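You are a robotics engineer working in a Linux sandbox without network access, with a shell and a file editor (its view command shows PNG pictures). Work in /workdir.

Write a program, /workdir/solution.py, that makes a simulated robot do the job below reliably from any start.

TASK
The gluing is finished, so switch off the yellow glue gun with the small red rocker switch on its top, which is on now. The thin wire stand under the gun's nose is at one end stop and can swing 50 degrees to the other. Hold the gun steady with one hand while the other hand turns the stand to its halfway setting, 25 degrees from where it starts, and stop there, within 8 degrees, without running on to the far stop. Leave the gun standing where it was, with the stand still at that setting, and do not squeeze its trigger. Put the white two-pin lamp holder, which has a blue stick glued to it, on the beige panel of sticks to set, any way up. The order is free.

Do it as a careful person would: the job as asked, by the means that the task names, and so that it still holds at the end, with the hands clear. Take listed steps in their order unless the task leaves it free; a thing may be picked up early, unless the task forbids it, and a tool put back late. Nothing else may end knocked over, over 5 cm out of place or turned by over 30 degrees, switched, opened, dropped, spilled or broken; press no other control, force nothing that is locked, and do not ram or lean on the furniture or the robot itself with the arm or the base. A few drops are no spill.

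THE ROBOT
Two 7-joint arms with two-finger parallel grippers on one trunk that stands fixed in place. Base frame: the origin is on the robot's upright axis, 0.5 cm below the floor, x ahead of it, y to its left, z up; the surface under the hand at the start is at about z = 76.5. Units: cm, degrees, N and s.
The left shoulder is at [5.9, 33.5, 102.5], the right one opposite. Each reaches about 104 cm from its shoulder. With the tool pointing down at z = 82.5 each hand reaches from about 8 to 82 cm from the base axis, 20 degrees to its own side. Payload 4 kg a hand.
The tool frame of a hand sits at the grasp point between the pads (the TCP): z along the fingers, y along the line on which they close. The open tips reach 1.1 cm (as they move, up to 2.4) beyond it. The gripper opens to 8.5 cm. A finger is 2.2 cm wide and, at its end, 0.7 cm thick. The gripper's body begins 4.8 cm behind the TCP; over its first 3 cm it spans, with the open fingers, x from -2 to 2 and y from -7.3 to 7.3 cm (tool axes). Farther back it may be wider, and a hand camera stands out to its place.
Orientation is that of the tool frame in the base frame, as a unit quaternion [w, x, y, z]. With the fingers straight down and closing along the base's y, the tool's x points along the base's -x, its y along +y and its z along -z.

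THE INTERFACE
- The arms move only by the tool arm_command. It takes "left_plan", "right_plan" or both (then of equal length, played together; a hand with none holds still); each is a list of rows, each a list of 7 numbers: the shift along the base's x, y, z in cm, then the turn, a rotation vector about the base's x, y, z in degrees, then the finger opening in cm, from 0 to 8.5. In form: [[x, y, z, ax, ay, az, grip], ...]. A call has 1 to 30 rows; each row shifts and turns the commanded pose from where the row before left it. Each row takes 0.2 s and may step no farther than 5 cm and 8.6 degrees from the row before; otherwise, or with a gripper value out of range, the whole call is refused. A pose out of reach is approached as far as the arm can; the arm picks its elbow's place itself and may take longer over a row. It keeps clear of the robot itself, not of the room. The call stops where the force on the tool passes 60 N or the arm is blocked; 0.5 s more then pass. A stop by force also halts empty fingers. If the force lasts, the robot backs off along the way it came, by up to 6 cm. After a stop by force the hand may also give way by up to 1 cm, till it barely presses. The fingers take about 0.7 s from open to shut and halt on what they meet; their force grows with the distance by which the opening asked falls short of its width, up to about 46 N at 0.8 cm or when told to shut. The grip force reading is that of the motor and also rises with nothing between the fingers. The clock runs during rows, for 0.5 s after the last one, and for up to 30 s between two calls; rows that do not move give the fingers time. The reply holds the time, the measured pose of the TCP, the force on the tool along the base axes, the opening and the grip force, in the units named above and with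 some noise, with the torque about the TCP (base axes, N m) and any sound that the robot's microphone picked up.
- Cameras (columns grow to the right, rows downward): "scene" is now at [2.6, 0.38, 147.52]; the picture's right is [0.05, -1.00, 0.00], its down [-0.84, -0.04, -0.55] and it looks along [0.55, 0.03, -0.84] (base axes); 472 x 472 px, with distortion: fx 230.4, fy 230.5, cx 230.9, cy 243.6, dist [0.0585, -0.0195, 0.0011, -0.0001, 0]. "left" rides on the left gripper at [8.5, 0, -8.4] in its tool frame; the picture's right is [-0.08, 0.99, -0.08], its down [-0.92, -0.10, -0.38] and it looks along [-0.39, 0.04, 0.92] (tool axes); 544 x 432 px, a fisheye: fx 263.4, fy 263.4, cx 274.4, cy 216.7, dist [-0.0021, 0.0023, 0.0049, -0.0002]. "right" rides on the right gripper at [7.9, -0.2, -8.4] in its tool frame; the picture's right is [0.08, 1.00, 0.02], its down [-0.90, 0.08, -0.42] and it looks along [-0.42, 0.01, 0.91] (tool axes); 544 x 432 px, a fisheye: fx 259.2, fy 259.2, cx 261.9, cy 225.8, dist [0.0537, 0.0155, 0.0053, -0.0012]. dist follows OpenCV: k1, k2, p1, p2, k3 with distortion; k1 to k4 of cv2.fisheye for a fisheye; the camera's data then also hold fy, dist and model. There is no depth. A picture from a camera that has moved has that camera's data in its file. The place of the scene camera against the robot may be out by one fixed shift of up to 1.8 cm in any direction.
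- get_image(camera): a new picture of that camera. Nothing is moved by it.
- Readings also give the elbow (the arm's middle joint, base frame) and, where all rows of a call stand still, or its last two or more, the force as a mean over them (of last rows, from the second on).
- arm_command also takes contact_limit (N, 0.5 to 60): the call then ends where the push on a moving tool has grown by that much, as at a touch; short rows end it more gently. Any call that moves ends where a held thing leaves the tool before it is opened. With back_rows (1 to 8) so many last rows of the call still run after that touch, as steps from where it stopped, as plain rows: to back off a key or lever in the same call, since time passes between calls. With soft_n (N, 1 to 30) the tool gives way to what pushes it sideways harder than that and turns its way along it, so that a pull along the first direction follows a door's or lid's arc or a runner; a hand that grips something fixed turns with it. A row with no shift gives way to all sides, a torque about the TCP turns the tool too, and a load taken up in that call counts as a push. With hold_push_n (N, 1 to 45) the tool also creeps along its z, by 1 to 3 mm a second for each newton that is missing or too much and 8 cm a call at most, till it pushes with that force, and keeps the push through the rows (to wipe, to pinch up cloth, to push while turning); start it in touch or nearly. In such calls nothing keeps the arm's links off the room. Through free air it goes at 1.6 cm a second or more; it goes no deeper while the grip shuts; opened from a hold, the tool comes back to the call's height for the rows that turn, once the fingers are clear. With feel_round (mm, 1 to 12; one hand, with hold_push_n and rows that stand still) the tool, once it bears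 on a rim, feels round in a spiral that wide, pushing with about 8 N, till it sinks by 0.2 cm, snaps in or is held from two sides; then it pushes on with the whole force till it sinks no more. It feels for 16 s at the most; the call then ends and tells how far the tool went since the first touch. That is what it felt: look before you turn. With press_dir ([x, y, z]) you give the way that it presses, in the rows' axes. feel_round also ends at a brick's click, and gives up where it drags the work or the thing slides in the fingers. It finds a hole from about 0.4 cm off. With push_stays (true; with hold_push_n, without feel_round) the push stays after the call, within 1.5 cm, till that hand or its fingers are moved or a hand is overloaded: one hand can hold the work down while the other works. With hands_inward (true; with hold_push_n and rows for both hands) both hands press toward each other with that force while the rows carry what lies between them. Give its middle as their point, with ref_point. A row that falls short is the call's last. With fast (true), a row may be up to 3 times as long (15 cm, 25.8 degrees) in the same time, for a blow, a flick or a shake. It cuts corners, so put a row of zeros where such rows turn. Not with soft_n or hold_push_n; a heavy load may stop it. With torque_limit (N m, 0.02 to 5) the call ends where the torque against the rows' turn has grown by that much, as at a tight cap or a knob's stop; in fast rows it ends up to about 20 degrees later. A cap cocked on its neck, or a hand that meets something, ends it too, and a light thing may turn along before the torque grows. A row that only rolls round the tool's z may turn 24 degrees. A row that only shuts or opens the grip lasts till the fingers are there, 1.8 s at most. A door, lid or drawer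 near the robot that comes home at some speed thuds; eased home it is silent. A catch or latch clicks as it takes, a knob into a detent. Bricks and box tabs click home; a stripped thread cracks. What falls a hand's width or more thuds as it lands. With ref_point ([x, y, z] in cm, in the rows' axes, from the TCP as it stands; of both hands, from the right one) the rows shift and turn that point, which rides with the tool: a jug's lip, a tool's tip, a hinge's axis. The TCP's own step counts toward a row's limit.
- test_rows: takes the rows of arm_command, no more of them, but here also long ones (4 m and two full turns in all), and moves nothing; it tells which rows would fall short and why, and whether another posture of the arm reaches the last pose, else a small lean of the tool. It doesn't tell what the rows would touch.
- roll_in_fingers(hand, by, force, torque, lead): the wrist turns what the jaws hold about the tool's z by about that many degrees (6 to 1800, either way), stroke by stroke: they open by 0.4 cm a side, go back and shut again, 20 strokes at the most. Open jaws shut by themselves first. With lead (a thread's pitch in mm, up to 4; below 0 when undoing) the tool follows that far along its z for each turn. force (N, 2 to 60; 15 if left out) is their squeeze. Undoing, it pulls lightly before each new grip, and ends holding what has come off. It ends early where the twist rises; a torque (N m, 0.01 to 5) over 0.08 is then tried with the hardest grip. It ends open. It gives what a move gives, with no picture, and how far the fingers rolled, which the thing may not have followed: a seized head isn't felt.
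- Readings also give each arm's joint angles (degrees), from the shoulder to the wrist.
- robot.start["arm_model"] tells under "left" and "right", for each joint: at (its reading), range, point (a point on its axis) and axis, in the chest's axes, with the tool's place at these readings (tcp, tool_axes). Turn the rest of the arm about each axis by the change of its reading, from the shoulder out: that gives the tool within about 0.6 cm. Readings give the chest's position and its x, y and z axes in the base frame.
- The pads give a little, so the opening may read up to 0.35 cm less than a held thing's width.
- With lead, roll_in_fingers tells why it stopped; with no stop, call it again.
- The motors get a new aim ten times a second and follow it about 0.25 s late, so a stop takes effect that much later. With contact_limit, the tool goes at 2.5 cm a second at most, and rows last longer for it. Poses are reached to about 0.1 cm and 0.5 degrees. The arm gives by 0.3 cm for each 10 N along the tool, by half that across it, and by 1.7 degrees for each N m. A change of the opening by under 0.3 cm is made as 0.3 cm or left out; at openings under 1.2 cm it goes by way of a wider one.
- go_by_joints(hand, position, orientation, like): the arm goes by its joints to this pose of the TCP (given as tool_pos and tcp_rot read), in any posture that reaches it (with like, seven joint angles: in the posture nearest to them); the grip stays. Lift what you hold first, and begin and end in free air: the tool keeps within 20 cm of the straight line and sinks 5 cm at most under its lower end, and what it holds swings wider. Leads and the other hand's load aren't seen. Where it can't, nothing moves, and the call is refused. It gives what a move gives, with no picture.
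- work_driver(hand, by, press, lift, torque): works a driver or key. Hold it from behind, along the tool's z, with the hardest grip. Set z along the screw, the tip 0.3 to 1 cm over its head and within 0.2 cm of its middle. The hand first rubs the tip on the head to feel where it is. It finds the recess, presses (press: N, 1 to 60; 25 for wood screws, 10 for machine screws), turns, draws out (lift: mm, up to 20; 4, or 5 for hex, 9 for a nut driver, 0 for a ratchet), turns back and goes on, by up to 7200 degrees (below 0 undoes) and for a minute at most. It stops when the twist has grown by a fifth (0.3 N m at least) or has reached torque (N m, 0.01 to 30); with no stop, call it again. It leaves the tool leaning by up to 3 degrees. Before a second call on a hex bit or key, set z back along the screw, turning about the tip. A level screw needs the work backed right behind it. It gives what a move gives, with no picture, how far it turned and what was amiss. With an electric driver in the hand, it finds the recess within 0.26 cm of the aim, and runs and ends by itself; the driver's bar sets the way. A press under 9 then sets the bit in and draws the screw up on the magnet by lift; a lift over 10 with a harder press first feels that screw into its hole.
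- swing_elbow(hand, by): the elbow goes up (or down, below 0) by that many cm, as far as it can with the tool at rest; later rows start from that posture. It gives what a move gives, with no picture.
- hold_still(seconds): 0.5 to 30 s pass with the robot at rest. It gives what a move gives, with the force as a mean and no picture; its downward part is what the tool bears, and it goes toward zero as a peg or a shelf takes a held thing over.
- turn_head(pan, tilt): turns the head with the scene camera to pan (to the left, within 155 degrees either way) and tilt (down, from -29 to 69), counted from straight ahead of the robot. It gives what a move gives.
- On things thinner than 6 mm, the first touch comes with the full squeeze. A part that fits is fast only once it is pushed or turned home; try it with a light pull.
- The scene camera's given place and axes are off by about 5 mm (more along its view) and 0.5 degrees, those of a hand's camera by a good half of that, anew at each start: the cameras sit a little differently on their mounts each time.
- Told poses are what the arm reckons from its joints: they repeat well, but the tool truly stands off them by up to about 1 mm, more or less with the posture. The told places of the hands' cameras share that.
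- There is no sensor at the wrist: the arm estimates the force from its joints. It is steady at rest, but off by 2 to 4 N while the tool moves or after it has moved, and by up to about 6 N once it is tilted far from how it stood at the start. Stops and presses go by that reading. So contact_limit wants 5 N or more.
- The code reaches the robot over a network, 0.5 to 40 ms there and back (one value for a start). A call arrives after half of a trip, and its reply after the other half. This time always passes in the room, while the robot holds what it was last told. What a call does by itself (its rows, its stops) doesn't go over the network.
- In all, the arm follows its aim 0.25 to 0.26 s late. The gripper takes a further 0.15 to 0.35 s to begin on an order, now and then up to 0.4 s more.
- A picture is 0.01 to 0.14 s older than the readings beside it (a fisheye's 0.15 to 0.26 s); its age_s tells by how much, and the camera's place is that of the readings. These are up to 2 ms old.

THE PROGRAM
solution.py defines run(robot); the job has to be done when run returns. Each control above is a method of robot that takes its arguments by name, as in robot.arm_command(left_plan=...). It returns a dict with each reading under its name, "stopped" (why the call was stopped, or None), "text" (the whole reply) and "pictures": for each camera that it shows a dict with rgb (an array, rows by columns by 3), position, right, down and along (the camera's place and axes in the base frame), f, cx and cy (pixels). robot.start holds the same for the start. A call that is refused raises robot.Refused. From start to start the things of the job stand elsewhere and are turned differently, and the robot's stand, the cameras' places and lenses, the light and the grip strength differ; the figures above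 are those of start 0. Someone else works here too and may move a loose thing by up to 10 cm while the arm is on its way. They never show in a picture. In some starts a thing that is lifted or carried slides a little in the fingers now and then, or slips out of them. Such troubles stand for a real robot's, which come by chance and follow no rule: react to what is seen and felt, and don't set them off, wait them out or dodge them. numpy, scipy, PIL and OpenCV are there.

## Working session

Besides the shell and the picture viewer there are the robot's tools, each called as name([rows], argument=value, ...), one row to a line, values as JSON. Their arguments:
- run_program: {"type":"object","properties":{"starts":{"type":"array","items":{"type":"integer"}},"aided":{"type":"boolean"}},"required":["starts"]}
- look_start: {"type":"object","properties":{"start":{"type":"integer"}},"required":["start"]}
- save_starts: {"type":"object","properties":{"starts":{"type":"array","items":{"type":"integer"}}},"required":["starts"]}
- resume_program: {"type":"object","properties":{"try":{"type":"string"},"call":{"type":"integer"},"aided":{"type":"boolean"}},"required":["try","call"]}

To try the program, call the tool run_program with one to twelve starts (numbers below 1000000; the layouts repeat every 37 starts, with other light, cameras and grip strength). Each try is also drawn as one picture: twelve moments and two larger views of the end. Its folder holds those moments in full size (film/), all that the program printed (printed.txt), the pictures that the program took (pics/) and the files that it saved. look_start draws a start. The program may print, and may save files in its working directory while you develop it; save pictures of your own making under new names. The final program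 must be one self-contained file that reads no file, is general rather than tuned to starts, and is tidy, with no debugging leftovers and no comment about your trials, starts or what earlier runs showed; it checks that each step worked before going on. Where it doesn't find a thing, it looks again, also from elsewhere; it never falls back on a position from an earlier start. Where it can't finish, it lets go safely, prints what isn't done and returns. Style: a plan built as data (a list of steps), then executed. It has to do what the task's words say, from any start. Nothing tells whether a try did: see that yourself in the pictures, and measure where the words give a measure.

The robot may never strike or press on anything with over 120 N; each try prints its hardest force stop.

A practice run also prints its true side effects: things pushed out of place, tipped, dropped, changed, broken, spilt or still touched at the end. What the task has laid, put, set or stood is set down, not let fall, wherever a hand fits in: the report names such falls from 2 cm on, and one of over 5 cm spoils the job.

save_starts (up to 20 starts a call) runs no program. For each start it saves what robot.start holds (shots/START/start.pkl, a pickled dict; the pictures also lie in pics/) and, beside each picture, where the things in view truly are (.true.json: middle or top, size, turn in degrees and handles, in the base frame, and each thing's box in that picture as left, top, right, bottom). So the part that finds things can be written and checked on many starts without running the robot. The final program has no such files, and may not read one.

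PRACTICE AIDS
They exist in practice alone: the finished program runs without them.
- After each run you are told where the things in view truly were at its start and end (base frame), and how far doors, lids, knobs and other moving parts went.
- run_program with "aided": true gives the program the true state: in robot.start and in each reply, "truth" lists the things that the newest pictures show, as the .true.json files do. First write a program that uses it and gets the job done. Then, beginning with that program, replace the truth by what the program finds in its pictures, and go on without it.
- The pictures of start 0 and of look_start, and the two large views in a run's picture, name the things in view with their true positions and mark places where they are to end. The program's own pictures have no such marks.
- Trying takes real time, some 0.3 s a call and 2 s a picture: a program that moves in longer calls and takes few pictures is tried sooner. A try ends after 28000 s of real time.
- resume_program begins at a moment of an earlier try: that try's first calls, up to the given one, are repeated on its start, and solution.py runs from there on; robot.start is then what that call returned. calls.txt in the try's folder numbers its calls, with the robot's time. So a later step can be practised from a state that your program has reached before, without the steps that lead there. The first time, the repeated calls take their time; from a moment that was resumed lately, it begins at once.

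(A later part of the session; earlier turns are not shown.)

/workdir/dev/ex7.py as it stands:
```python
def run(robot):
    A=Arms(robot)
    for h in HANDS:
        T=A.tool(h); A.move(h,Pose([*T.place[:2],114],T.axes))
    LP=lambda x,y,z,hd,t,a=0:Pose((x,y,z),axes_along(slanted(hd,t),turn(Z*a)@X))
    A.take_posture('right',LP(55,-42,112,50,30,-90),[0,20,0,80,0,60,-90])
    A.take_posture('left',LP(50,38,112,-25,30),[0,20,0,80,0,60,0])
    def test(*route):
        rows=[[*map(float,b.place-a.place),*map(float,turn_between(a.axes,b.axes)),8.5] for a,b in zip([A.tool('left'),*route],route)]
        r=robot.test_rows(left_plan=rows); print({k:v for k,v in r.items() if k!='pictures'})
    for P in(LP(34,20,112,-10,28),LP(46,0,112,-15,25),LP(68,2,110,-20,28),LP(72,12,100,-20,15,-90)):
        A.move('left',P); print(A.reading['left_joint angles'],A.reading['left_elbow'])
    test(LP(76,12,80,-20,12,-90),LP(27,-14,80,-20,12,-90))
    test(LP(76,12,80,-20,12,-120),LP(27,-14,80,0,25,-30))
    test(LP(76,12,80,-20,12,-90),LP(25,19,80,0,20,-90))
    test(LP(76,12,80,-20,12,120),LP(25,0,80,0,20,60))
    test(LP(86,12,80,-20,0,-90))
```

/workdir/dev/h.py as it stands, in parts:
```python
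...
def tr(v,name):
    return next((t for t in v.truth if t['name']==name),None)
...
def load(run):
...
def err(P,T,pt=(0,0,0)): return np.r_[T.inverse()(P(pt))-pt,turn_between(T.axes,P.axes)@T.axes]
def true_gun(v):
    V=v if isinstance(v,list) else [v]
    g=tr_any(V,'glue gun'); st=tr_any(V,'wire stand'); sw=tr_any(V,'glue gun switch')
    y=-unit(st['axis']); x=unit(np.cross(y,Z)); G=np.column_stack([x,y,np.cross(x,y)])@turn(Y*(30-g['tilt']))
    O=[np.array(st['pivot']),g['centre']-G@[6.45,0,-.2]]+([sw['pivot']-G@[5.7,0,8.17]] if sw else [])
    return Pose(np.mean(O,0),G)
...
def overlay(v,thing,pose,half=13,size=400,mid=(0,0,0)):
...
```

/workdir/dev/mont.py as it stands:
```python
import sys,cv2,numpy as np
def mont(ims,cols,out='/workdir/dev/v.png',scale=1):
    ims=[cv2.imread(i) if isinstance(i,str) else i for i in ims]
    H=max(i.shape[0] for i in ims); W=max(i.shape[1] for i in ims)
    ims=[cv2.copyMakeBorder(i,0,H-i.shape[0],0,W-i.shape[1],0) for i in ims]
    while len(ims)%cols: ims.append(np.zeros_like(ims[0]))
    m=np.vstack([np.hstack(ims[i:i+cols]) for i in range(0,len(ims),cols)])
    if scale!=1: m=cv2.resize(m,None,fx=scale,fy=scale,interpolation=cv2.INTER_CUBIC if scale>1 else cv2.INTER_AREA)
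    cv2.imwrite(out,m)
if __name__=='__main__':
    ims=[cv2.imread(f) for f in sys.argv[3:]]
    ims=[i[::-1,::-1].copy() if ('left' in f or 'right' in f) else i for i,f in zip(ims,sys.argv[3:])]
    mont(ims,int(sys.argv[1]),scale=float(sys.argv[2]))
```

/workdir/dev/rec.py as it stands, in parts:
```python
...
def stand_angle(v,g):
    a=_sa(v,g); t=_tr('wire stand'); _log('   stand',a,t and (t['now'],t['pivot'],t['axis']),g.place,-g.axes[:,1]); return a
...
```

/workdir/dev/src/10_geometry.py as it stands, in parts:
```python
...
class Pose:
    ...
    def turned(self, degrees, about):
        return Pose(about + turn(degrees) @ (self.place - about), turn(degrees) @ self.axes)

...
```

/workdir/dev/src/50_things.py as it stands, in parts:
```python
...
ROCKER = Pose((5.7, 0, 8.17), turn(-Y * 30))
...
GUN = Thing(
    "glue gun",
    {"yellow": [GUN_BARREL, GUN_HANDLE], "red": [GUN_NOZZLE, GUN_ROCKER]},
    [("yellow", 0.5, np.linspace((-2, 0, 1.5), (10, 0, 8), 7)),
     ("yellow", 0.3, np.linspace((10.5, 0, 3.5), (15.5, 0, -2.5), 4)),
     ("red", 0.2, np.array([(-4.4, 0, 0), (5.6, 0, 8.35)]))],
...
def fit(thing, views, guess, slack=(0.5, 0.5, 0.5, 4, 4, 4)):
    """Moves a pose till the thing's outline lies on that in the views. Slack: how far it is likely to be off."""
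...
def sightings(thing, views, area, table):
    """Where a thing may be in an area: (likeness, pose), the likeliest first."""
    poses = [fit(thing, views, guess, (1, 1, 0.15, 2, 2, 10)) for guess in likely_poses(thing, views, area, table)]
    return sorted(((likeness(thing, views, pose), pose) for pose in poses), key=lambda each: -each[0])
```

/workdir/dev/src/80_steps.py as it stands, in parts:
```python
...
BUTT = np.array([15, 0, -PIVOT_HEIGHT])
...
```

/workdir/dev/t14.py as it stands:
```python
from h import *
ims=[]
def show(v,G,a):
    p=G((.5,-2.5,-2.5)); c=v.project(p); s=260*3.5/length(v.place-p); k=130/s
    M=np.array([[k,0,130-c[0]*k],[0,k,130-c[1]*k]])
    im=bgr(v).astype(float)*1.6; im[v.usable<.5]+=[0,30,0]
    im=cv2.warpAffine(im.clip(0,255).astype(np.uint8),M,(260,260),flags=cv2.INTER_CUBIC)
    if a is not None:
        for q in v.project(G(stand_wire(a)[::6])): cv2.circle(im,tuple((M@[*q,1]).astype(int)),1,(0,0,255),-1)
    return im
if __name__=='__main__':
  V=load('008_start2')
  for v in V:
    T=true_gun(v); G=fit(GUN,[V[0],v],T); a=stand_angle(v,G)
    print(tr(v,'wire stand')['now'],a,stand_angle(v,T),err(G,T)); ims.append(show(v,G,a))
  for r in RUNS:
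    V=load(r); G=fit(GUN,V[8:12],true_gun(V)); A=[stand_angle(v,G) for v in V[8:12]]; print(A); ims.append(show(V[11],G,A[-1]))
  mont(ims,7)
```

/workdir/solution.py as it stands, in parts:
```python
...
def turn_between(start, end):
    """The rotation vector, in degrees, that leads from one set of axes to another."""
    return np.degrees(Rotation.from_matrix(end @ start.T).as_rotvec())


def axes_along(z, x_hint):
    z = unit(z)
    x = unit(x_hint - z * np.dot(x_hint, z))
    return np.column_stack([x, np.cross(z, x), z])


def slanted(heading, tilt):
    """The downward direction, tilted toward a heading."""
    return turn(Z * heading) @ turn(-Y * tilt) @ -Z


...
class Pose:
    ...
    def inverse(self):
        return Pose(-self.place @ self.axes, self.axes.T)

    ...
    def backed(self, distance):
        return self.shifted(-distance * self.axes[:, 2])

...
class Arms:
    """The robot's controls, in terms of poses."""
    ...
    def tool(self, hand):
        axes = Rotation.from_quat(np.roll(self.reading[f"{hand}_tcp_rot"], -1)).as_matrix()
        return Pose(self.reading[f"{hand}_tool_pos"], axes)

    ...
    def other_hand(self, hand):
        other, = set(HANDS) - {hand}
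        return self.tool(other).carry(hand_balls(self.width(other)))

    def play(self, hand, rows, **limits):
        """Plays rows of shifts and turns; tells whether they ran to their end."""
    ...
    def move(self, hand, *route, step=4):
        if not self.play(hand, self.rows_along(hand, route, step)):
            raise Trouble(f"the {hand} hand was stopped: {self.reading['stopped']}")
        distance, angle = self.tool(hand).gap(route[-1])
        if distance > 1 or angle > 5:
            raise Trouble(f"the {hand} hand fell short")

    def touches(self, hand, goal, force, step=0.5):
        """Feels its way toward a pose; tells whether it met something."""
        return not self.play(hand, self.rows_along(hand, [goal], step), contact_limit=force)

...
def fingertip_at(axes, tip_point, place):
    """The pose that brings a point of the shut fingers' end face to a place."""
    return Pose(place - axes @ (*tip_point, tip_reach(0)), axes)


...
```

View /workdir/dev/v.png

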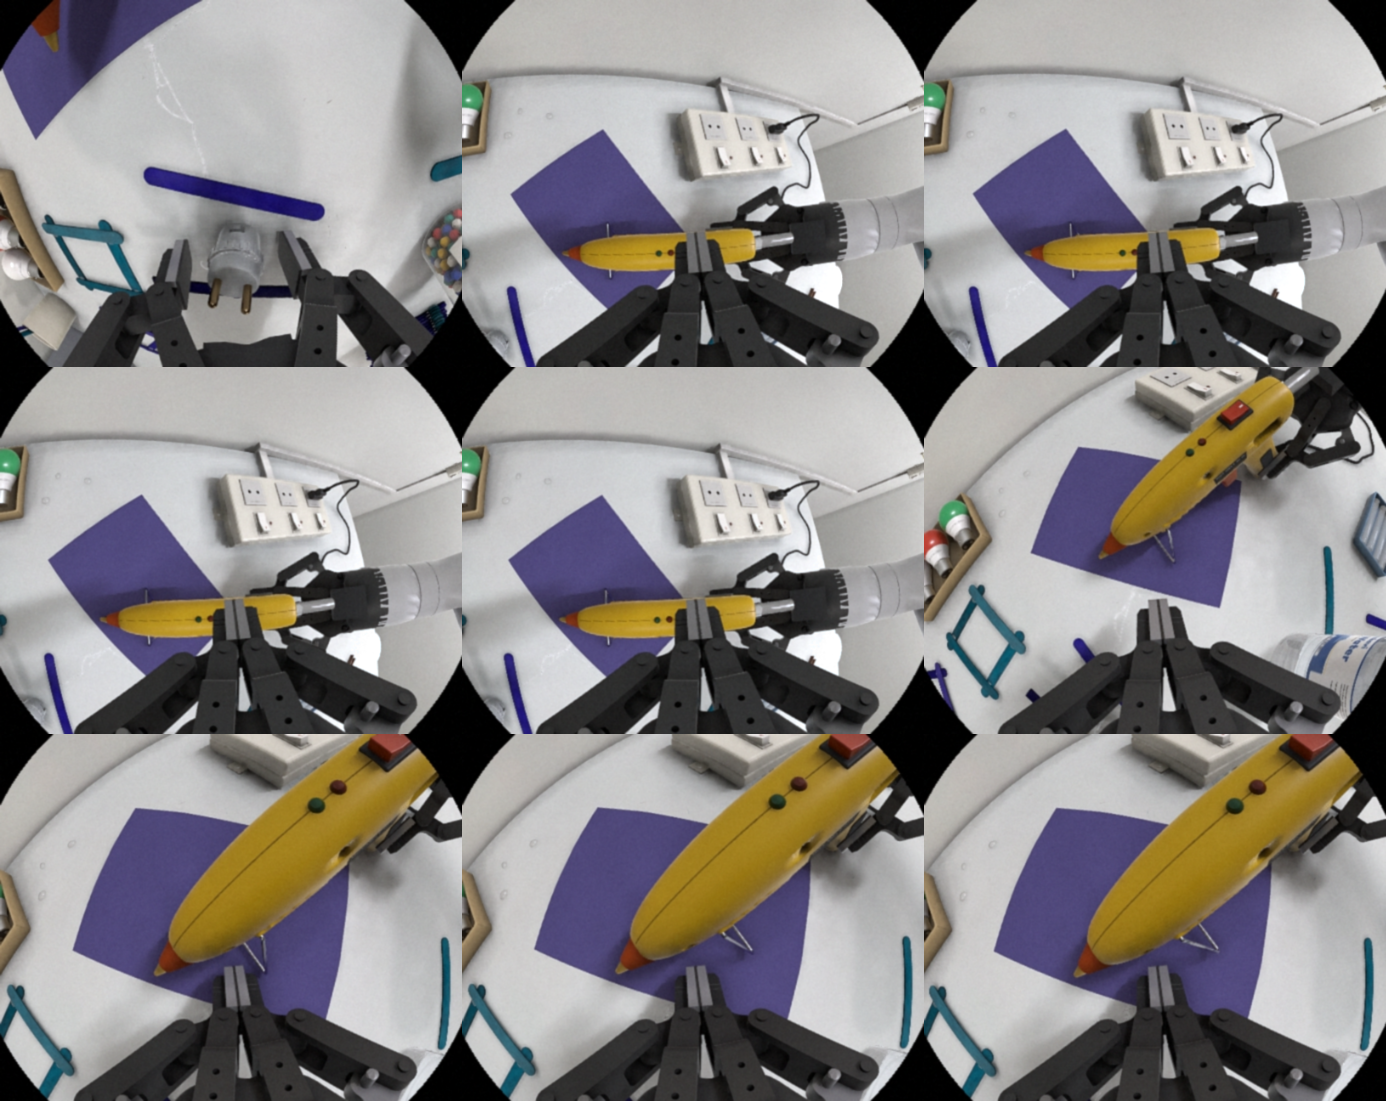

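```bash
cd /workdir/dev; cat > t15.py <<'E'
from h import *
from t14 import show
V=load('012_start7')
T=true_gun(V[71:74])
G0=sightings(GUN,V[71:74],[(72,98),(-20,6)],V.table)[0][1]
print('3view',err(G0,T),err(G0,T,ROCKER.place))
G=G0
for i in range(74,78):
    G=fit(GUN,[V[i]],G,(.2,.2,.1,1,1,1)); print(i,err(G,T,ROCKER.place), tr(V[i],'glue gun')['centre'])
G=G0@Pose().turned(Y*np.degrees(.6/15),BUTT)
ims=[overlay(V[74],GUN,G0,mid=(4,0,4),half=9),overlay(V[79],GUN,G,mid=(2,0,2),half=9),overlay(V[78],GUN,G,mid=(4,0,4),half=10)]
for i in range(78,85):
    T=true_gun(V[i]); F=fit(GUN,[V[i]],G,(.2,.2,.1,1,1,1))
    print(i,err(G,T),err(F,T),tr(V[i],'wire stand')['now'],stand_angle(V[i],G),stand_angle(V[i],T),stand_angle(V[i],F))
for i in (74,79,78): ims.append(cv2.cvtColor((V[i].yellow*200*V[i].usable+50*V[i].usable).astype(np.uint8),8))
mont(ims,3)
E
python t15.py
```

```text
3view [ 0.02 -0.02 -0.09 -0.18  0.22 -0.44] [ 0.05 -0.04 -0.11 -0.18  0.22 -0.44]
74 [-0.14  0.05  0.01 -0.23 -0.84 -0.17] [83.4, -13.0, 80.0]
75 [-0.24  0.02  0.09 -0.08 -1.63 -0.08] [83.4, -13.0, 80.0]
76 [-0.38  0.04  0.15 -0.12 -2.53 -0.1 ] [83.4, -13.0, 80.0]
77 [-0.48  0.05  0.21 -0.15 -3.24 -0.21] [83.4, -13.0, 80.0]
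78 [ 0.02 -0.04 -0.   -0.16  0.51 -0.45] [-0.06 -0.05 -0.04 -0.05  0.09 -0.28] 0.0 0.0 -0.25 1.0
79 [-0.01 -0.09 -0.01 -0.18  0.5   0.1 ] [-0.08 -0.1  -0.14 -2.19  1.09 -0.1 ] 0.0 0.5 0.25 2.25
80 [ 0.02 -0.08 -0.   -0.18  0.5   0.1 ] [ 0.04 -0.04  0.38  2.91  0.13  1.92] 10.4 10.25 10.25 7.5
81 [ 0.02 -0.08 -0.   -0.18  0.5   0.1 ] [ 0.02 -0.15  0.04 -3.11  3.27  0.41] 32.2 31.75 31.75 33.75
82 [ 0.02 -0.08 -0.   -0.18  0.5   0.1 ] [-0.07 -0.06 -0.21 -1.83  0.97  0.05] 40.1 39.5 39.0 42.25
83 [-0.   -0.12 -0.01 -0.18  0.5   0.1 ] [0.05 0.04 0.51 5.64 0.41 3.71] 40.1 39.5 38.5 24.5
84 [-0.   -0.12 -0.01 -0.18  0.5   0.1 ] [-0.05 -0.1  -0.11 -1.48  0.63  0.08] 42.5 41.75 40.75 43.25
```

View /workdir/dev/v.png

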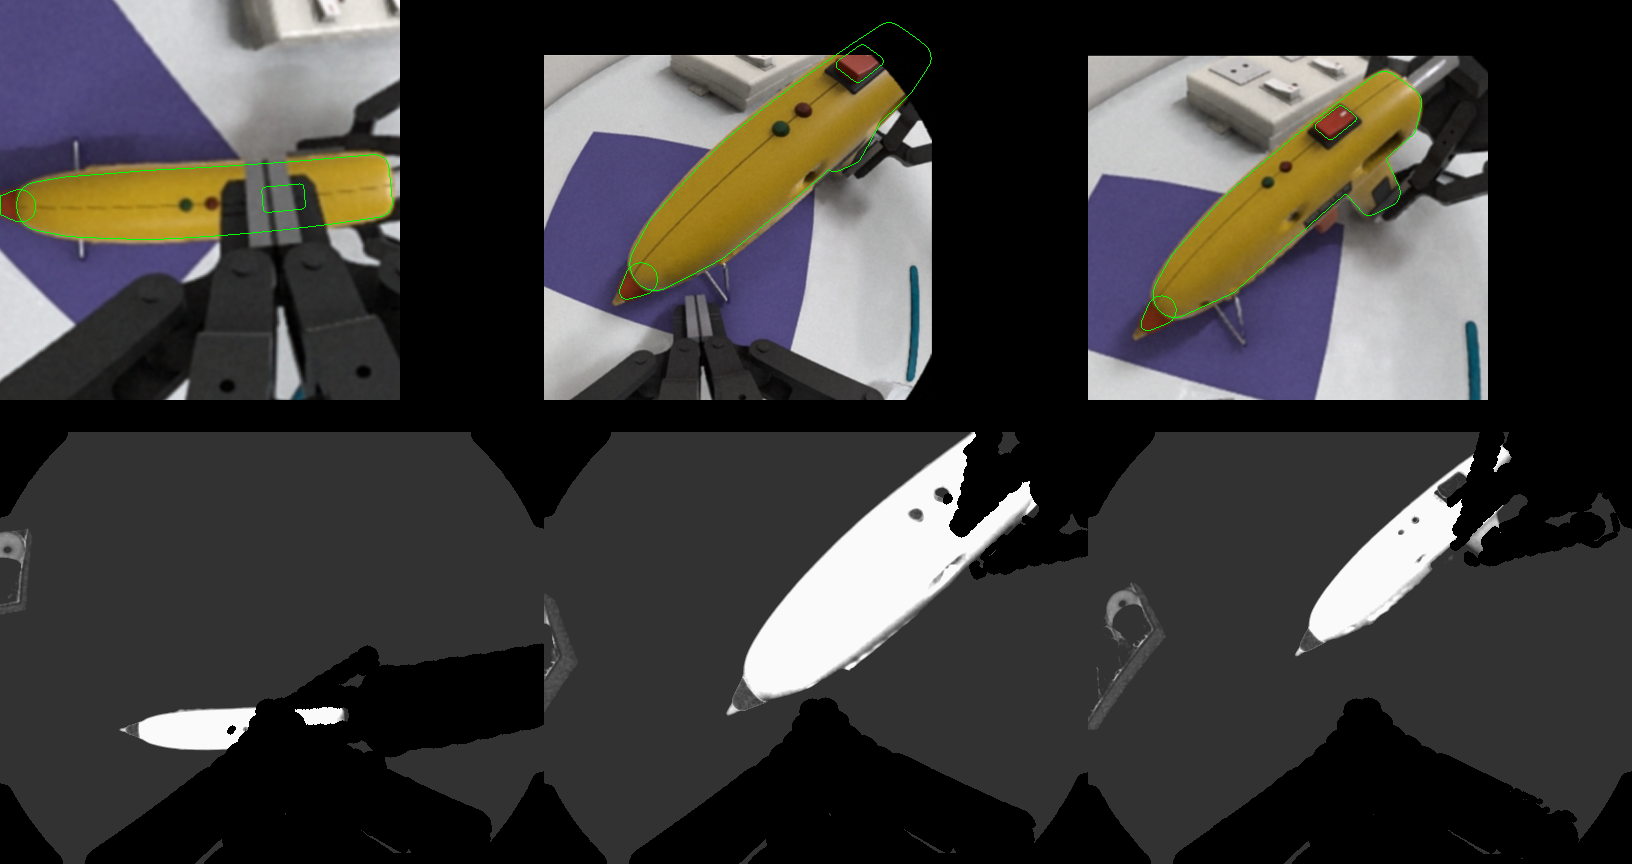

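```bash
cd /workdir/dev
python - <<'E'
from h import *
V=load('012_start7')
G0=sightings(GUN,V[71:74],[(72,98),(-20,6)],V.table)[0][1]
open('ex7.py','w').write(f'''
G=Pose({G0.place.tolist()},{G0.axes.tolist()})
np.set_printoptions(precision=2,suppress=True,linewidth=170)
def run(robot):
    arms=Arms(robot); arms.opening=dict(left=0,right=0)
    R=G@ROCKER
    axes=R.axes@axes_along(slanted(90,35),Y)
    def over(h,x=-.88,y=-.15): return fingertip_at(axes,(-1.1,0),R((x,y,h)))
    def sw():
        r=robot.get_image(camera='left'); return [t['now'] for t in r['truth'] if t['name']=='glue gun switch']
    for x,y in ((-.88,-.15),(-.7,-.15),(-.7,-.45)):
        arms.move('left',over(4,x,y)); arms.move('left',over(1,x,y))
        for h in (.7,.5,.4,.3,.2,.1,0,-.15,-.3):
            arms.move('left',over(h,x,y)); t=arms.reading['text']
            print(x,y,h,R.inverse()(arms.tool('left')((-1.1,0,2.42))),np.array(arms.reading['left_contact_force'])@R.axes,'click' in t)
            if 'click' in t: break
        robot.get_image(camera='right'); robot.get_image(camera='left')
        arms.move('left',over(4,x,y)); arms.move('left',over(1,x,y).backed(6)); robot.hold_still(seconds=.5); s=sw(); print(s)
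        if s==[-10]: break
''')
E
cat src/*.py ex7.py > ../solution.py; grep -n -i -A22 'switch' ex3.py | sed -n 1,70p
```

```text
6:    def show(cam='left',names=('glue gun','wire stand','glue gun switch')):
7-        r=b.snap(cam); r['pose']=b.pose(cam) if cam!='scene' else None; r['w']=b.last[cam+'_gripper_width'] if cam!='scene' else 0
8-        for n in names:
9-            t=truth(r,n)
10-            if t: print('   ',n[-5:],t.get('pivot',t['centre']),t.get('axis',''),t.get('now',''),t.get('yaw',''),t.get('tilt',''),end=';')
11-        print()
12-    def aim(az,tilt): return rot(up,az)@np.array([np.sin(np.radians(tilt)),0,-np.cos(np.radians(tilt))])
13-    def joints(h,p,R,like):
14-        b.last=robot.go_by_joints(hand=h,position=list(map(float,p)),orientation=list(map(float,R2q(R))),like=like); b.cmd[h]=b.pose(h); print(b.last[h+'_joint angles'],b.last['t'])
15-    for h in('left','right'): b.move(h,[*b.cmd[h][0][:2],114])
16-    RR=frame(aim(30,20),[0,-1,0])
17-    joints('right',[58,-36,112],RR,[0,20,0,80,0,60,-90])
18-    joints('left',[55,28,112],frame(aim(-20,25),[1,0,0]),[0,20,0,80,0,60,0])
19-    show('scene'); show('right'); show()
20-    b.move('left',W(4,-14,16),G@frame(aim(75,55),[0,0,1])); show()
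21-    b.move('left',W(8,-12,4),G@frame(aim(90,70),[0,0,1])); show()
22-    b.move('left',W(-4,-10,7),G@frame(aim(60,55),[0,0,1])); show()
23-    S=np.array([5.6,-33.4,102.5]); e=np.radians(52); grip=W(13.5,0,0.0)
24-    for lean in range(0,25):
25-        z=np.cos(np.radians(lean))*np.array([-np.cos(e),0,-np.sin(e)])+[0,np.sin(np.radians(lean)),0]
26-        R=G@frame(z,[np.sin(e),0,-np.cos(e)]); p=grip-R[:,2]*0.7
27-        if np.linalg.norm(p-R[:,2]*30.95-S)<72.3: break
28-    print('lean',lean)
```

resume_program(try="012_start7", call=331, aided=true)

```text
start 7: the program ran to its end; ended at 402 s after 12 calls; force stops 0; side effects: gun is still touched; picture: runs/013_start7/film.png
truly, at the start (base frame, cm): glue gun middle [83.4, -13.0, 80.0], turned 77.0 degrees; wire stand middle [84.9, -6.6, 77.4], turned to 0.0 degrees (shut 0.0, open 50.0); lamp holder middle [78.1, 11.3, 78.9], turned 170.0 degrees; stick panel middle [45.4, -11.2, 76.4], turned 107.0 degrees; bead jar lid middle [60.6, 10.0, 85.1], turned 30.0 degrees; stick lamp shade middle [54.0, 28.1, 80.6], turned -138.0 degrees; bead jar middle [60.6, 10.0, 80.8], turned 30.0 degrees; lid middle [64.4, -6.7, 97.2], turned 45.0 degrees; popsicle stick middle [60.3, 3.5, 76.3], turned -161.0 degrees; water bottle middle [64.6, -6.4, 86.9], turned 45.0 degrees; popsicle stick middle [62.4, -1.6, 76.3], turned 152.0 degrees; popsicle stick middle [51.8, -18.8, 76.3], turned 20.0 degrees; square-ended popsicle stick middle [78.5, 12.9, 79.0], turned 4.0 degrees; hot glue stick middle [58.1, -28.8, 77.1], turned -96.0 degrees; wooden peg middle [47.5, -42.2, 76.7], turned -80.0 degrees; hot glue stick middle [59.7, -29.1, 77.1], turned -94.0 degrees
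truly, at the end (base frame, cm): glue gun switch middle [83.8, -12.3, 88.4], turned to -10.0 degrees (shut -10.0, open 10.0); glue gun middle [83.4, -13.0, 80.0], turned 77.0 degrees; wire stand middle [85.0, -6.6, 77.4], turned to 0.0 degrees (shut 0.0, open 50.0); lamp holder middle [78.1, 11.3, 78.9], turned 170.0 degrees; stick panel middle [45.4, -11.2, 76.4], turned 107.0 degrees; glue gun trigger middle [83.3, -13.6, 81.5], turned to -0.0 degrees (shut 0.0, open 20.0); hot glue stick middle [82.7, -16.6, 88.4], turned 77.0 degrees; first table socket switch middle [93.0, -24.9, 79.9], turned to -10.0 degrees (shut -10.0, open 10.0); drip card middle [88.0, -7.4, 76.3], its own corners [[75.3, -5.3, 76.2], [81.7, -18.6, 76.2], [100.7, -9.5, 76.2], [94.3, 3.8, 76.2]], 100% lying open; second table socket switch middle [92.4, -32.4, 79.9], turned to -10.0 degrees (shut -10.0, open 10.0); lid middle [64.4, -6.7, 97.2], turned 45.0 degrees; popsicle stick middle [65.0, -15.3, 76.3], turned -54.0 degrees; water bottle middle [64.6, -6.4, 86.9], turned 45.0 degrees; hot glue stick middle [63.1, -29.2, 77.1], turned -94.0 degrees; third table socket switch middle [91.8, -39.9, 79.9], turned to -10.0 degrees (shut -10.0, open 10.0); hot glue stick middle [61.4, -29.5, 77.1], turned -96.0 degrees
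truly, parts that move: wire stand turns from 0 (shut) to 50 (open) degrees: 0 at the start, 0 to 0.4 on the way, 0 at the end; beige peg jaw turns from 0 (shut) to 19 (open) degrees: -0 at the start, -0 to -0 on the way, -0 at the end; brown peg jaw turns from 0 (shut) to 19 (open) degrees: -0 at the start, -0 to -0 on the way, -0 at the end; glue gun trigger turns from 0 (shut) to 20 (open) degrees: -0 at the start, -0 to -0 on the way, -0 at the end; first table socket switch turns from -10 (shut) to 10 (open) degrees: -10 at the start, -10 to -10 on the way, -10 at the end; second table socket switch turns from -10 (shut) to 10 (open) degrees: -10 at the start, -10 to -10 on the way, -10 at the end; third table socket switch turns from -10 (shut) to 10 (open) degrees: -10 at the start, -10 to -10 on the way, -10 at the end; glue gun switch turns from -10 (shut) to 10 (open) degrees: 10 at the start, -10 to 10 on the way, -10 at the end
-0.88 -0.15 0.7 [-0.81 -0.2   0.59] [1.25 2.07 2.25] False
-0.88 -0.15 0.5 [-0.83 -0.2   0.58] [2.2  2.19 2.74] False
-0.88 -0.15 0.4 [-0.81 -0.15  0.57] [2.12 0.21 4.1 ] False
-0.88 -0.15 0.3 [-1.09 -0.12  0.31] [3.12 0.71 5.51] True
[-10.0]
```

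```bash
cd /workdir/dev; head -3 ex7.py > ex8.py; cat >> ex8.py <<'E'
def run(robot):
    arms=Arms(robot); arms.opening=dict(left=0,right=0)
    R=G@ROCKER
    print(R.inverse()(arms.tool('left')((-1.1,0,2.42))),np.array(arms.reading['left_contact_force'])@R.axes)
    print(arms.reading['text'][:700])
    robot.get_image(camera='left'); robot.get_image(camera='right')
E
cat src/*.py ex8.py > ../solution.py
```

```text
(no output)
```

resume_program(try="012_start7", call=338, aided=true)

```text
start 7: the program ran to its end; ended at 403 s after 2 calls; force stops 0; side effects: gun is still touched; gun switch is still touched; picture: runs/014_start7/film.png
truly, at the start (base frame, cm): glue gun middle [83.4, -13.0, 80.0], turned 77.0 degrees; wire stand middle [84.9, -6.6, 77.4], turned to 0.0 degrees (shut 0.0, open 50.0); lamp holder middle [78.1, 11.3, 78.9], turned 170.0 degrees; stick panel middle [45.4, -11.2, 76.4], turned 107.0 degrees; bead jar lid middle [60.6, 10.0, 85.1], turned 30.0 degrees; stick lamp shade middle [54.0, 28.1, 80.6], turned -138.0 degrees; bead jar middle [60.6, 10.0, 80.8], turned 30.0 degrees; lid middle [64.4, -6.7, 97.2], turned 45.0 degrees; popsicle stick middle [60.3, 3.5, 76.3], turned -161.0 degrees; water bottle middle [64.6, -6.4, 86.9], turned 45.0 degrees; popsicle stick middle [62.4, -1.6, 76.3], turned 152.0 degrees; popsicle stick middle [51.8, -18.8, 76.3], turned 20.0 degrees; square-ended popsicle stick middle [78.5, 12.9, 79.0], turned 4.0 degrees; hot glue stick middle [58.1, -28.8, 77.1], turned -96.0 degrees; wooden peg middle [47.5, -42.2, 76.7], turned -80.0 degrees; hot glue stick middle [59.7, -29.1, 77.1], turned -94.0 degrees
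truly, at the end (base frame, cm): glue gun switch middle [83.8, -12.4, 88.4], turned to 9.6 degrees (shut -10.0, open 10.0); glue gun middle [83.4, -13.1, 80.0], turned 77.0 degrees; wire stand middle [85.0, -6.7, 77.4], turned to 0.3 degrees (shut 0.0, open 50.0); lamp holder middle [78.1, 11.3, 78.9], turned 170.0 degrees; stick panel middle [45.4, -11.2, 76.4], turned 107.0 degrees; hot glue stick middle [82.7, -16.7, 88.4], turned 77.0 degrees; glue gun trigger middle [83.3, -13.7, 81.5], turned to -0.0 degrees (shut 0.0, open 20.0); first table socket switch middle [93.0, -24.9, 79.9], turned to -10.0 degrees (shut -10.0, open 10.0); drip card middle [88.0, -7.4, 76.3], its own corners [[75.3, -5.2, 76.2], [81.7, -18.6, 76.2], [100.7, -9.5, 76.2], [94.3, 3.8, 76.2]], 100% lying open; second table socket switch middle [92.4, -32.4, 79.9], turned to -10.0 degrees (shut -10.0, open 10.0); popsicle stick middle [65.0, -15.3, 76.3], turned -54.0 degrees; water bottle middle [64.6, -6.4, 86.9], turned 45.0 degrees; hot glue stick middle [63.1, -29.2, 77.1], turned -94.0 degrees; lid middle [64.4, -6.7, 97.2], turned 45.0 degrees; third table socket switch middle [91.8, -39.9, 79.9], turned to -10.0 degrees (shut -10.0, open 10.0); hot glue stick middle [61.4, -29.5, 77.1], turned -96.0 degrees
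truly, parts that move: wire stand turns from 0 (shut) to 50 (open) degrees: 0 at the start, 0 to 0.4 on the way, 0.3 at the end; glue gun switch turns from -10 (shut) to 10 (open) degrees: 10 at the start, 9.6 to 10 on the way, 9.6 at the end; glue gun trigger turns from 0 (shut) to 20 (open) degrees: -0 at the start, -0 to -0 on the way, -0 at the end; first table socket switch turns from -10 (shut) to 10 (open) degrees: -10 at the start, -10 to -10 on the way, -10 at the end; second table socket switch turns from -10 (shut) to 10 (open) degrees: -10 at the start, -10 to -10 on the way, -10 at the end; third table socket switch turns from -10 (shut) to 10 (open) degrees: -10 at the start, -10 to -10 on the way, -10 at the end
[-1.01 -0.04  0.48] [0.04 2.06 4.09]
t: 402.8
left_tool_pos: [83.92, -9.92, 90.46]
left_tcp_rot: [0.278, 0.928, -0.034, 0.245]
left_contact_force: [2.6, 1.4, 3.5]
left_wrist_torque: [0.07, 0.53, 0.3]
left_gripper_width: 0.0
left_grip_force: 36.7
left_joint angles: [-152.0, -68.8, -148.1, 33.3, -63.8, 51.6, 7.2]
left_elbow: [39.9, 13.01, 117.39]
right_tool_pos: [81.51, -20.5, 80.62]
right_tcp_rot: [0.259, -0.569, 0.754, 0.202]
right_contact_force: [-3.6, -3.2, 1.6]
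right_wrist_torque: [0.07, -0.56, -0.06]
right_gripper_width: 2.93
right_grip_force: 46.1
right_joint angles: [-175.3, -80.4, -120.9, 30.3, -96.5, 88.8, -82.1]
right_elbow: [47.29, -28.09, 108.9]
left joints allow a turn about the tool's z of: [170.0, -180.0]
chest po
```

resume_program(try="012_start7", call=348, aided=true)

```text
start 7: the program ran to its end; ended at 417 s after 2 calls; force stops 0; side effects: gun is still touched; gun switch is still touched; picture: runs/015_start7/film.png
truly, at the start (base frame, cm): glue gun middle [83.4, -13.0, 80.0], turned 77.0 degrees; wire stand middle [84.9, -6.6, 77.4], turned to 0.0 degrees (shut 0.0, open 50.0); lamp holder middle [78.1, 11.3, 78.9], turned 170.0 degrees; stick panel middle [45.4, -11.2, 76.4], turned 107.0 degrees; bead jar lid middle [60.6, 10.0, 85.1], turned 30.0 degrees; stick lamp shade middle [54.0, 28.1, 80.6], turned -138.0 degrees; bead jar middle [60.6, 10.0, 80.8], turned 30.0 degrees; lid middle [64.4, -6.7, 97.2], turned 45.0 degrees; popsicle stick middle [60.3, 3.5, 76.3], turned -161.0 degrees; water bottle middle [64.6, -6.4, 86.9], turned 45.0 degrees; popsicle stick middle [62.4, -1.6, 76.3], turned 152.0 degrees; popsicle stick middle [51.8, -18.8, 76.3], turned 20.0 degrees; square-ended popsicle stick middle [78.5, 12.9, 79.0], turned 4.0 degrees; hot glue stick middle [58.1, -28.8, 77.1], turned -96.0 degrees; wooden peg middle [47.5, -42.2, 76.7], turned -80.0 degrees; hot glue stick middle [59.7, -29.1, 77.1], turned -94.0 degrees
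truly, at the end (base frame, cm): glue gun switch middle [83.8, -12.5, 88.4], turned to 10.0 degrees (shut -10.0, open 10.0); glue gun middle [83.4, -13.1, 80.0], turned 77.0 degrees; wire stand middle [85.0, -6.7, 77.4], turned to -0.0 degrees (shut 0.0, open 50.0); lamp holder middle [78.1, 11.3, 78.9], turned 170.0 degrees; stick panel middle [45.4, -11.2, 76.4], turned 107.0 degrees; hot glue stick middle [82.8, -16.7, 88.4], turned 77.0 degrees; glue gun trigger middle [83.3, -13.7, 81.5], turned to -0.0 degrees (shut 0.0, open 20.0); first table socket switch middle [93.0, -24.9, 79.9], turned to -10.0 degrees (shut -10.0, open 10.0); drip card middle [88.0, -7.4, 76.3], its own corners [[75.3, -5.3, 76.2], [81.7, -18.6, 76.2], [100.7, -9.6, 76.2], [94.3, 3.7, 76.2]], 100% lying open; second table socket switch middle [92.4, -32.4, 79.9], turned to -10.0 degrees (shut -10.0, open 10.0); popsicle stick middle [65.0, -15.3, 76.3], turned -54.0 degrees; water bottle middle [64.6, -6.4, 86.9], turned 45.0 degrees; hot glue stick middle [63.1, -29.2, 77.1], turned -94.0 degrees; lid middle [64.4, -6.7, 97.2], turned 45.0 degrees; third table socket switch middle [91.8, -39.9, 79.9], turned to -10.0 degrees (shut -10.0, open 10.0); hot glue stick middle [61.4, -29.5, 77.1], turned -96.0 degrees
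truly, parts that move: wire stand turns from 0 (shut) to 50 (open) degrees: 0 at the start, 0 to 0.5 on the way, -0 at the end; glue gun switch turns from -10 (shut) to 10 (open) degrees: 9.6 at the start, 9.2 to 10 on the way, 10 at the end; glue gun trigger turns from 0 (shut) to 20 (open) degrees: -0 at the start, -0 to -0 on the way, -0 at the end; first table socket switch turns from -10 (shut) to 10 (open) degrees: -10 at the start, -10 to -10 on the way, -10 at the end; second table socket switch turns from -10 (shut) to 10 (open) degrees: -10 at the start, -10 to -10 on the way, -10 at the end; third table socket switch turns from -10 (shut) to 10 (open) degrees: -10 at the start, -10 to -10 on the way, -10 at the end
[-1.27 -0.   -0.13] [0.35 0.   4.41]
t: 417.4
left_tool_pos: [83.9, -10.0, 89.8]
left_tcp_rot: [0.277, 0.928, -0.033, 0.248]
left_contact_force: [0.6, 1.8, 4.0]
left_wrist_torque: [0.32, 0.49, 0.09]
left_gripper_width: 0.0
left_grip_force: 36.7
left_joint angles: [-151.8, -68.9, -148.8, 34.5, -63.9, 50.2, 8.3]
left_elbow: [39.9, 12.91, 117.39]
right_tool_pos: [81.5, -20.54, 80.62]
right_tcp_rot: [0.259, -0.568, 0.755, 0.203]
right_contact_force: [-2.4, -2.8, 1.3]
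right_wrist_torque: [0.48, -0.52, -0.12]
right_gripper_width: 2.93
right_grip_force: 46.0
right_joint angles: [-175.5, -80.5, -120.9, 30.1, -96.5, 88.8, -82.4]
right_elbow: [47.29, -28.19, 108.9]
left joints allow a turn about the tool's z of: [170.0, -180.0]
chest pos
```

```bash
cd /workdir/dev; python - <<'E'
import pickle,numpy as np
np.set_printoptions(precision=0,suppress=True,linewidth=170)
S=pickle.load(open('/workdir/runs/012_start7/shots.pkl','rb'))
for i in list(range(0,30))+[58,60,65,68,70,73,74,79]:
    r=S[i]; print(i,np.array(r['left_joint angles']).round().astype(int),np.array(r['right_joint angles']).round().astype(int),round(r['left_elbow'][2]),round(r['right_elbow'][2]))
s=pickle.load(open('/workdir/shots/7/start.pkl','rb'))
for h in('left','right'): print(h,s['arm_model'][h] if not isinstance(s['arm_model'][h],dict) else s['arm_model'][h])
E
```

```text
Traceback (most recent call last):
  File "<stdin>", line 5, in <module>
KeyError: 'left_joint angles'
```

```bash
cd /workdir/dev; ls ../runs/015_start7/pics ../runs/014_start7/pics ../runs/013_start7/pics | head -60; python - <<'E'
import pickle,numpy as np
S=pickle.load(open('/workdir/runs/012_start7/shots.pkl','rb')); print(S[0].keys()); print(S[0]['text'][:300])
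s=pickle.load(open('/workdir/shots/7/start.pkl','rb'))
print(s['arm_model'])
E
```

```text
../runs/013_start7/pics:
369_left.json
369_left.png
376_right.json
376_right.png
377_left.json
377_left.png
381_left.json
381_left.png

../runs/014_start7/pics:
379_left.json
379_left.png
380_right.json
380_right.png

../runs/015_start7/pics:
391_left.json
391_left.png
392_right.json
392_right.png
dict_keys(['stopped', 'text', 'taken', 'truth', 'pictures', 'pose', 'w', 'other'])
taken
{'left': {'at': [-8.49, 31.07, -47.18, 75.52, 22.44, 82.74, 142.74], 'range': [[-175.0, 175.0], [-126.0, 126.0], [-175.0, 175.0], [2.0, 145.0], [-175.0, 175.0], [-117.0, 117.0], [-175.0, 175.0]], 'point': [[6.0, 33.0, -12.84], [5.92, 33.53, 0.0], [16.57, 35.76, 18.02], [26.97, 36.88, 36.28], [43.11, 23.88, 33.91], [51.46, 17.51, 32.58], [51.47, 17.49, 15.83]], 'axis': [[0.0, 0.0, -1.0], [-0.1476, 0.989, 0.0], [0.5105, 0.0762, 0.8565], [0.521, 0.765, -0.3786], [0.79, -0.6002, -0.1254], [0.6049, 0.7963, 0.0001], [0.0009, -0.0005, -1.0]], 'slides': [False, False, False, False, False, False, False], 'tcp': [51.48, 17.48, 1.63], 'tool_axes': [[-1.0, -0.0006, -0.0009], [-0.0006, 1.0, -0.0005], [0.0009, -0.0005, -1.0]]}, 'right': {'at': [-42.7, 17.12, -77.04, 88.61, 16.7, 87.49, 145.58], 'range': [[-175.0, 175.0], [-126.0, 126.0], [-175.0, 175.0], [2.0, 145.0], [-175.0, 175.0], [-117.0, 117.0], [-175.0, 175.0]], 'point': [[6.0, -33.0, -12.84], [5.64, -33.4, 0.0], [9.75, -38.06, 20.11], [13.96, -41.76, 40.39], [30.79, -29.46, 39.68], [39.5, -23.45, 39.23], [39.51, -23.43, 22.49]], 'axis': [[0.0, 0.0, 1.0], [0.6782, 0.7349, 0.0], [-0.2163, 0.1996, -0.9557], [-0.5323, 0.7965, 0.2868], [-0.8235, -0.5657, 0.0429], [-0.5663, 0.8242, -0.0003], [-0.001, -0.0003, 1.0]], 'slides': [False, False, False, False, False,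 False, False], 'tcp': [39.52, -23.43, 8.28], 'tool_axes': [[-1.0, -0.0012, -0.001], [-0.0012, 1.0, 0.0003], [0.001, 0.0003, -1.0]]}}
```

```bash
cd /workdir/dev; python - <<'E'
from mont import *
f=['013_start7/pics/377_left.png','014_start7/pics/379_left.png','015_start7/pics/391_left.png','013_start7/pics/381_left.png']
ims=[cv2.imread('../runs/'+i) for i in f]
ims=[cv2.resize(i[170:350,170:390],None,fx=3,fy=3,interpolation=cv2.INTER_CUBIC) for i in ims]
mont(ims,2)
E
```

```text
(no output)
```

View /workdir/dev/v.png

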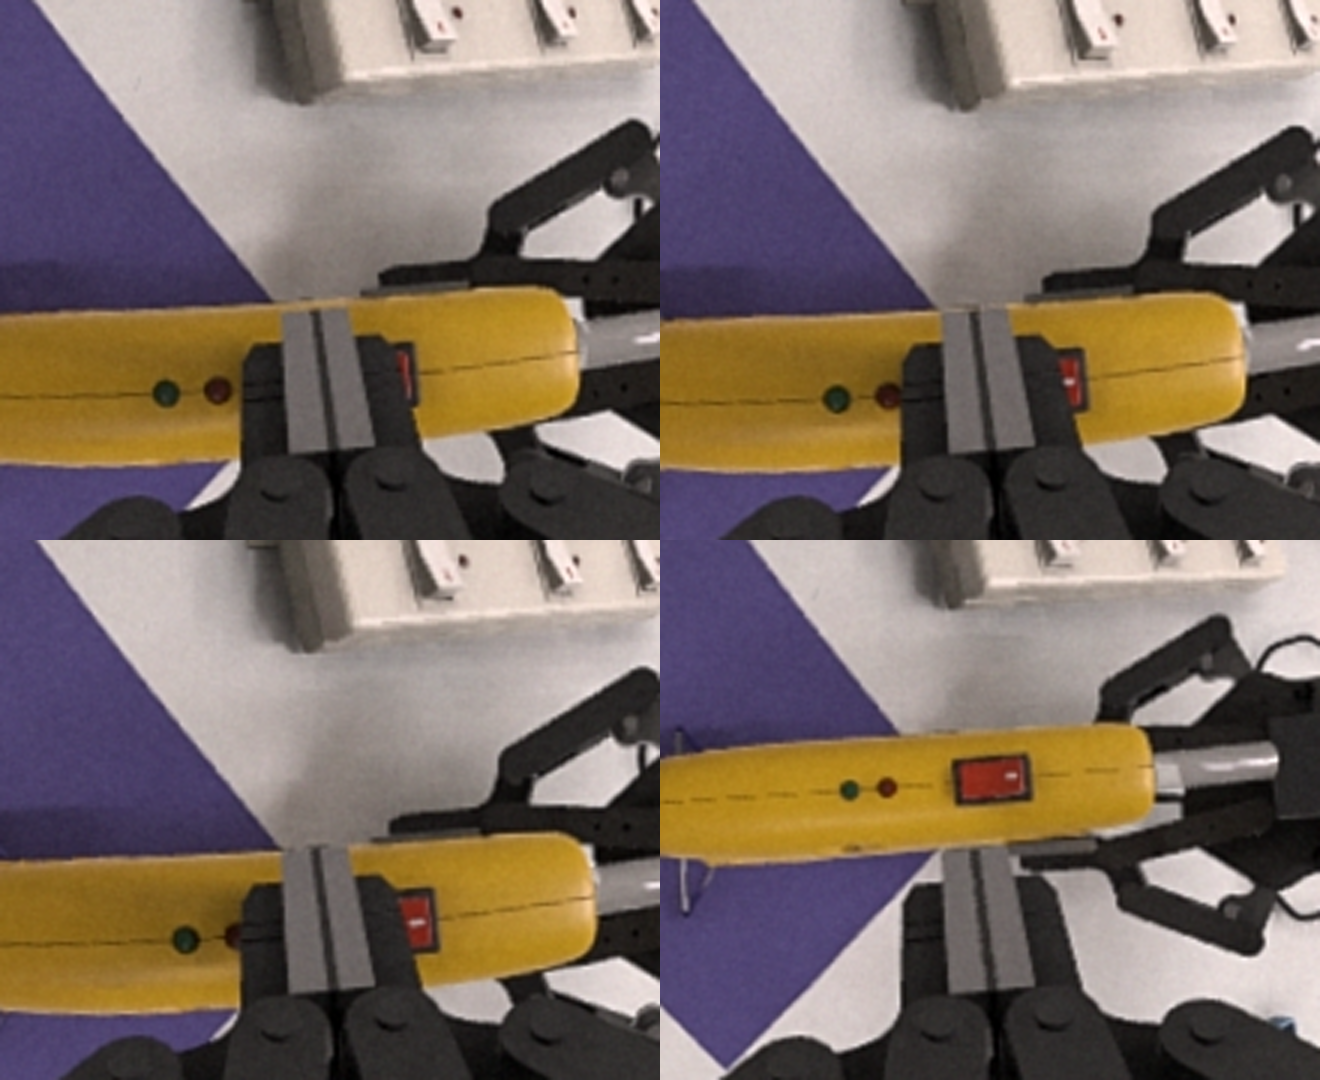

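```bash
cd /workdir/dev; head -3 ex7.py > ex8.py; cat >> ex8.py <<'E'
import pickle
def run(robot):
    arms=Arms(robot); arms.opening=dict(left=0,right=0)
    R=G@ROCKER; S=[]
    def over(h,x,y): return fingertip_at(axes,(-1.1,0),R((x,y,h)))
    def sw():
        arms.move('left',over(1.5,0,0).backed(6)); arms.reading=robot.hold_still(seconds=.5)
        r=robot.get_image(camera='left'); T=arms.tool('left'); r['pose']=(T.place,T.axes); r['w']=0; r['other']=arms.other_hand('left'); S.append(r)
        return [t['now'] for t in r['truth'] if t['name']=='glue gun switch'][0]
    def press(x,y,d=-.2):
        arms.move('left',over(2.5,x,y),over(1.2,x,y),step=2); arms.reading=robot.hold_still(seconds=.5); f0=np.array(arms.reading['left_contact_force'])
        s=arms.touches('left',over(d,x,y),14,step=.15); c='click' in arms.reading['text']
        out=(R.inverse()(arms.tool('left')((-1.1,0,2.42))),(np.array(arms.reading['left_contact_force'])-f0)@R.axes,s,c)
        arms.move('left',over(2.5,x,y),step=2)
        return out
    for lean,x,y in [(35,x,-.15) for x in(-1.0,-.85,-.7,-.55,-.4,-.25,-.1)]+[(35,-.6,y) for y in(-1.1,-.8,-.5,.2,.5)]+[(15,x,-.4) for x in(-1.0,-.7,-.4,-.2)]:
        axes=R.axes@axes_along(slanted(90,lean),Y)
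        try: o=press(x,y)
        except Trouble as e: print(e); continue
        s=sw(); print(lean,x,y,*o,s)
        if s<0:
            press(.6,-.15); s=sw()
            if s<0: print('not back'); break
    pickle.dump(S,open('shots.pkl','wb'))
E
cat src/*.py ex8.py > ../solution.py
```

```text
(no output)
```

resume_program(try="012_start7", call=331, aided=true)

```text
start 7: the program ran to its end; ended at 435 s after 35 calls; force stops 0; side effects: gun is still touched; picture: runs/016_start7/film.png
truly, at the start (base frame, cm): glue gun middle [83.4, -13.0, 80.0], turned 77.0 degrees; wire stand middle [84.9, -6.6, 77.4], turned to 0.0 degrees (shut 0.0, open 50.0); lamp holder middle [78.1, 11.3, 78.9], turned 170.0 degrees; stick panel middle [45.4, -11.2, 76.4], turned 107.0 degrees; bead jar lid middle [60.6, 10.0, 85.1], turned 30.0 degrees; stick lamp shade middle [54.0, 28.1, 80.6], turned -138.0 degrees; bead jar middle [60.6, 10.0, 80.8], turned 30.0 degrees; lid middle [64.4, -6.7, 97.2], turned 45.0 degrees; popsicle stick middle [60.3, 3.5, 76.3], turned -161.0 degrees; water bottle middle [64.6, -6.4, 86.9], turned 45.0 degrees; popsicle stick middle [62.4, -1.6, 76.3], turned 152.0 degrees; popsicle stick middle [51.8, -18.8, 76.3], turned 20.0 degrees; square-ended popsicle stick middle [78.5, 12.9, 79.0], turned 4.0 degrees; hot glue stick middle [58.1, -28.8, 77.1], turned -96.0 degrees; wooden peg middle [47.5, -42.2, 76.7], turned -80.0 degrees; hot glue stick middle [59.7, -29.1, 77.1], turned -94.0 degrees
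truly, at the end (base frame, cm): glue gun switch middle [83.8, -12.3, 88.4], turned to -10.0 degrees (shut -10.0, open 10.0); glue gun middle [83.4, -13.0, 80.0], turned 77.0 degrees; wire stand middle [85.0, -6.6, 77.4], turned to -0.0 degrees (shut 0.0, open 50.0); lamp holder middle [78.1, 11.3, 78.9], turned 170.0 degrees; stick panel middle [45.4, -11.2, 76.4], turned 107.0 degrees; glue gun trigger middle [83.3, -13.6, 81.5], turned to -0.0 degrees (shut 0.0, open 20.0); hot glue stick middle [82.8, -16.6, 88.4], turned 77.0 degrees; first table socket switch middle [93.0, -24.9, 79.9], turned to -10.0 degrees (shut -10.0, open 10.0); drip card middle [88.0, -7.4, 76.3], its own corners [[75.3, -5.3, 76.2], [81.7, -18.6, 76.2], [100.7, -9.5, 76.2], [94.3, 3.8, 76.2]], 100% lying open; second table socket switch middle [92.4, -32.4, 79.9], turned to -10.0 degrees (shut -10.0, open 10.0); lid middle [64.4, -6.7, 97.2], turned 45.0 degrees; popsicle stick middle [65.0, -15.3, 76.3], turned -54.0 degrees; water bottle middle [64.6, -6.4, 86.9], turned 45.0 degrees; hot glue stick middle [63.1, -29.2, 77.1], turned -94.0 degrees; third table socket switch middle [91.8, -39.9, 79.9], turned to -10.0 degrees (shut -10.0, open 10.0); hot glue stick middle [61.4, -29.5, 77.1], turned -96.0 degrees
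truly, parts that move: wire stand turns from 0 (shut) to 50 (open) degrees: 0 at the start, 0 to 0.4 on the way, -0 at the end; glue gun switch turns from -10 (shut) to 10 (open) degrees: 10 at the start, -10 to 10 on the way, -10 at the end; glue gun trigger turns from 0 (shut) to 20 (open) degrees: -0 at the start, -0 to -0 on the way, -0 at the end; first table socket switch turns from -10 (shut) to 10 (open) degrees: -10 at the start, -10 to -10 on the way, -10 at the end; second table socket switch turns from -10 (shut) to 10 (open) degrees: -10 at the start, -10 to -10 on the way, -10 at the end; third table socket switch turns from -10 (shut) to 10 (open) degrees: -10 at the start, -10 to -10 on the way, -10 at the end
35 -1.0 -0.15 [-0.96 -0.14  0.45] [-0.14  0.03  7.57] False False 10.0
35 -0.85 -0.15 [-0.8  -0.06  0.49] [ 0.07 -0.91  6.61] False False 10.0
35 -0.7 -0.15 [-0.49 -0.16  0.52] [ 0.5 -0.7  5.8] False False 10.0
35 -0.55 -0.15 [-0.55 -0.09  0.3 ] [-0.13 -1.79  6.  ] False True -10.0
not back
```

```bash
cd /workdir/dev; head -3 ex7.py > ex9.py; cat >> ex9.py <<'E'
def run(robot):
    arms=Arms(robot); arms.opening=dict(left=0,right=0)
    R=G@ROCKER
    axes=R.axes@axes_along(slanted(90,35),Y)
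    def over(h,x,y): return fingertip_at(axes,(-1.1,0),R((x,y,h)))
    def rep(tag): print(tag,R.inverse()(arms.tool('left')((-1.1,0,2.42))),(np.array(arms.reading['left_contact_force'])-f0)@R.axes,turn_between(axes,arms.tool('left').axes)@R.axes,np.array(arms.reading['right_contact_force'])@R.axes,'click' in arms.reading['text'],arms.reading['stopped'],arms.reading['t'])
    n=np.r_[-R.axes[:,2],0,0,0]
    arms.move('left',over(4,.6,-.15),over(1.2,.6,-.15),step=2); arms.reading=robot.hold_still(seconds=.5); f0=np.array(arms.reading['left_contact_force']); rep('s')
    for k in range(6): arms.play('left',[n*.15]*2); rep(round(1.2-.3*(k+1),1))
    arms.reading=robot.hold_still(seconds=2); rep('wait')
    arms.play('left',[-n*.9]*2); rep('back 1.8')
    arms.move('left',over(1.2,.6,-.15)); rep('1.2')
    arms.play('left',[n*.15]*14,contact_limit=20); rep('one call -0.9')
    arms.play('left',[-n*1.05]*2); rep('back 2.1')
    arms.move('left',over(1.2,-.6,-.15)); rep('1.2')
    arms.play('left',[n*.15]*20,contact_limit=12); rep('one call -1.8')
    arms.move('left',over(2,-.6,-.15)); rep('2')
E
cat src/*.py ex9.py > ../solution.py
```

```text
(no output)
```

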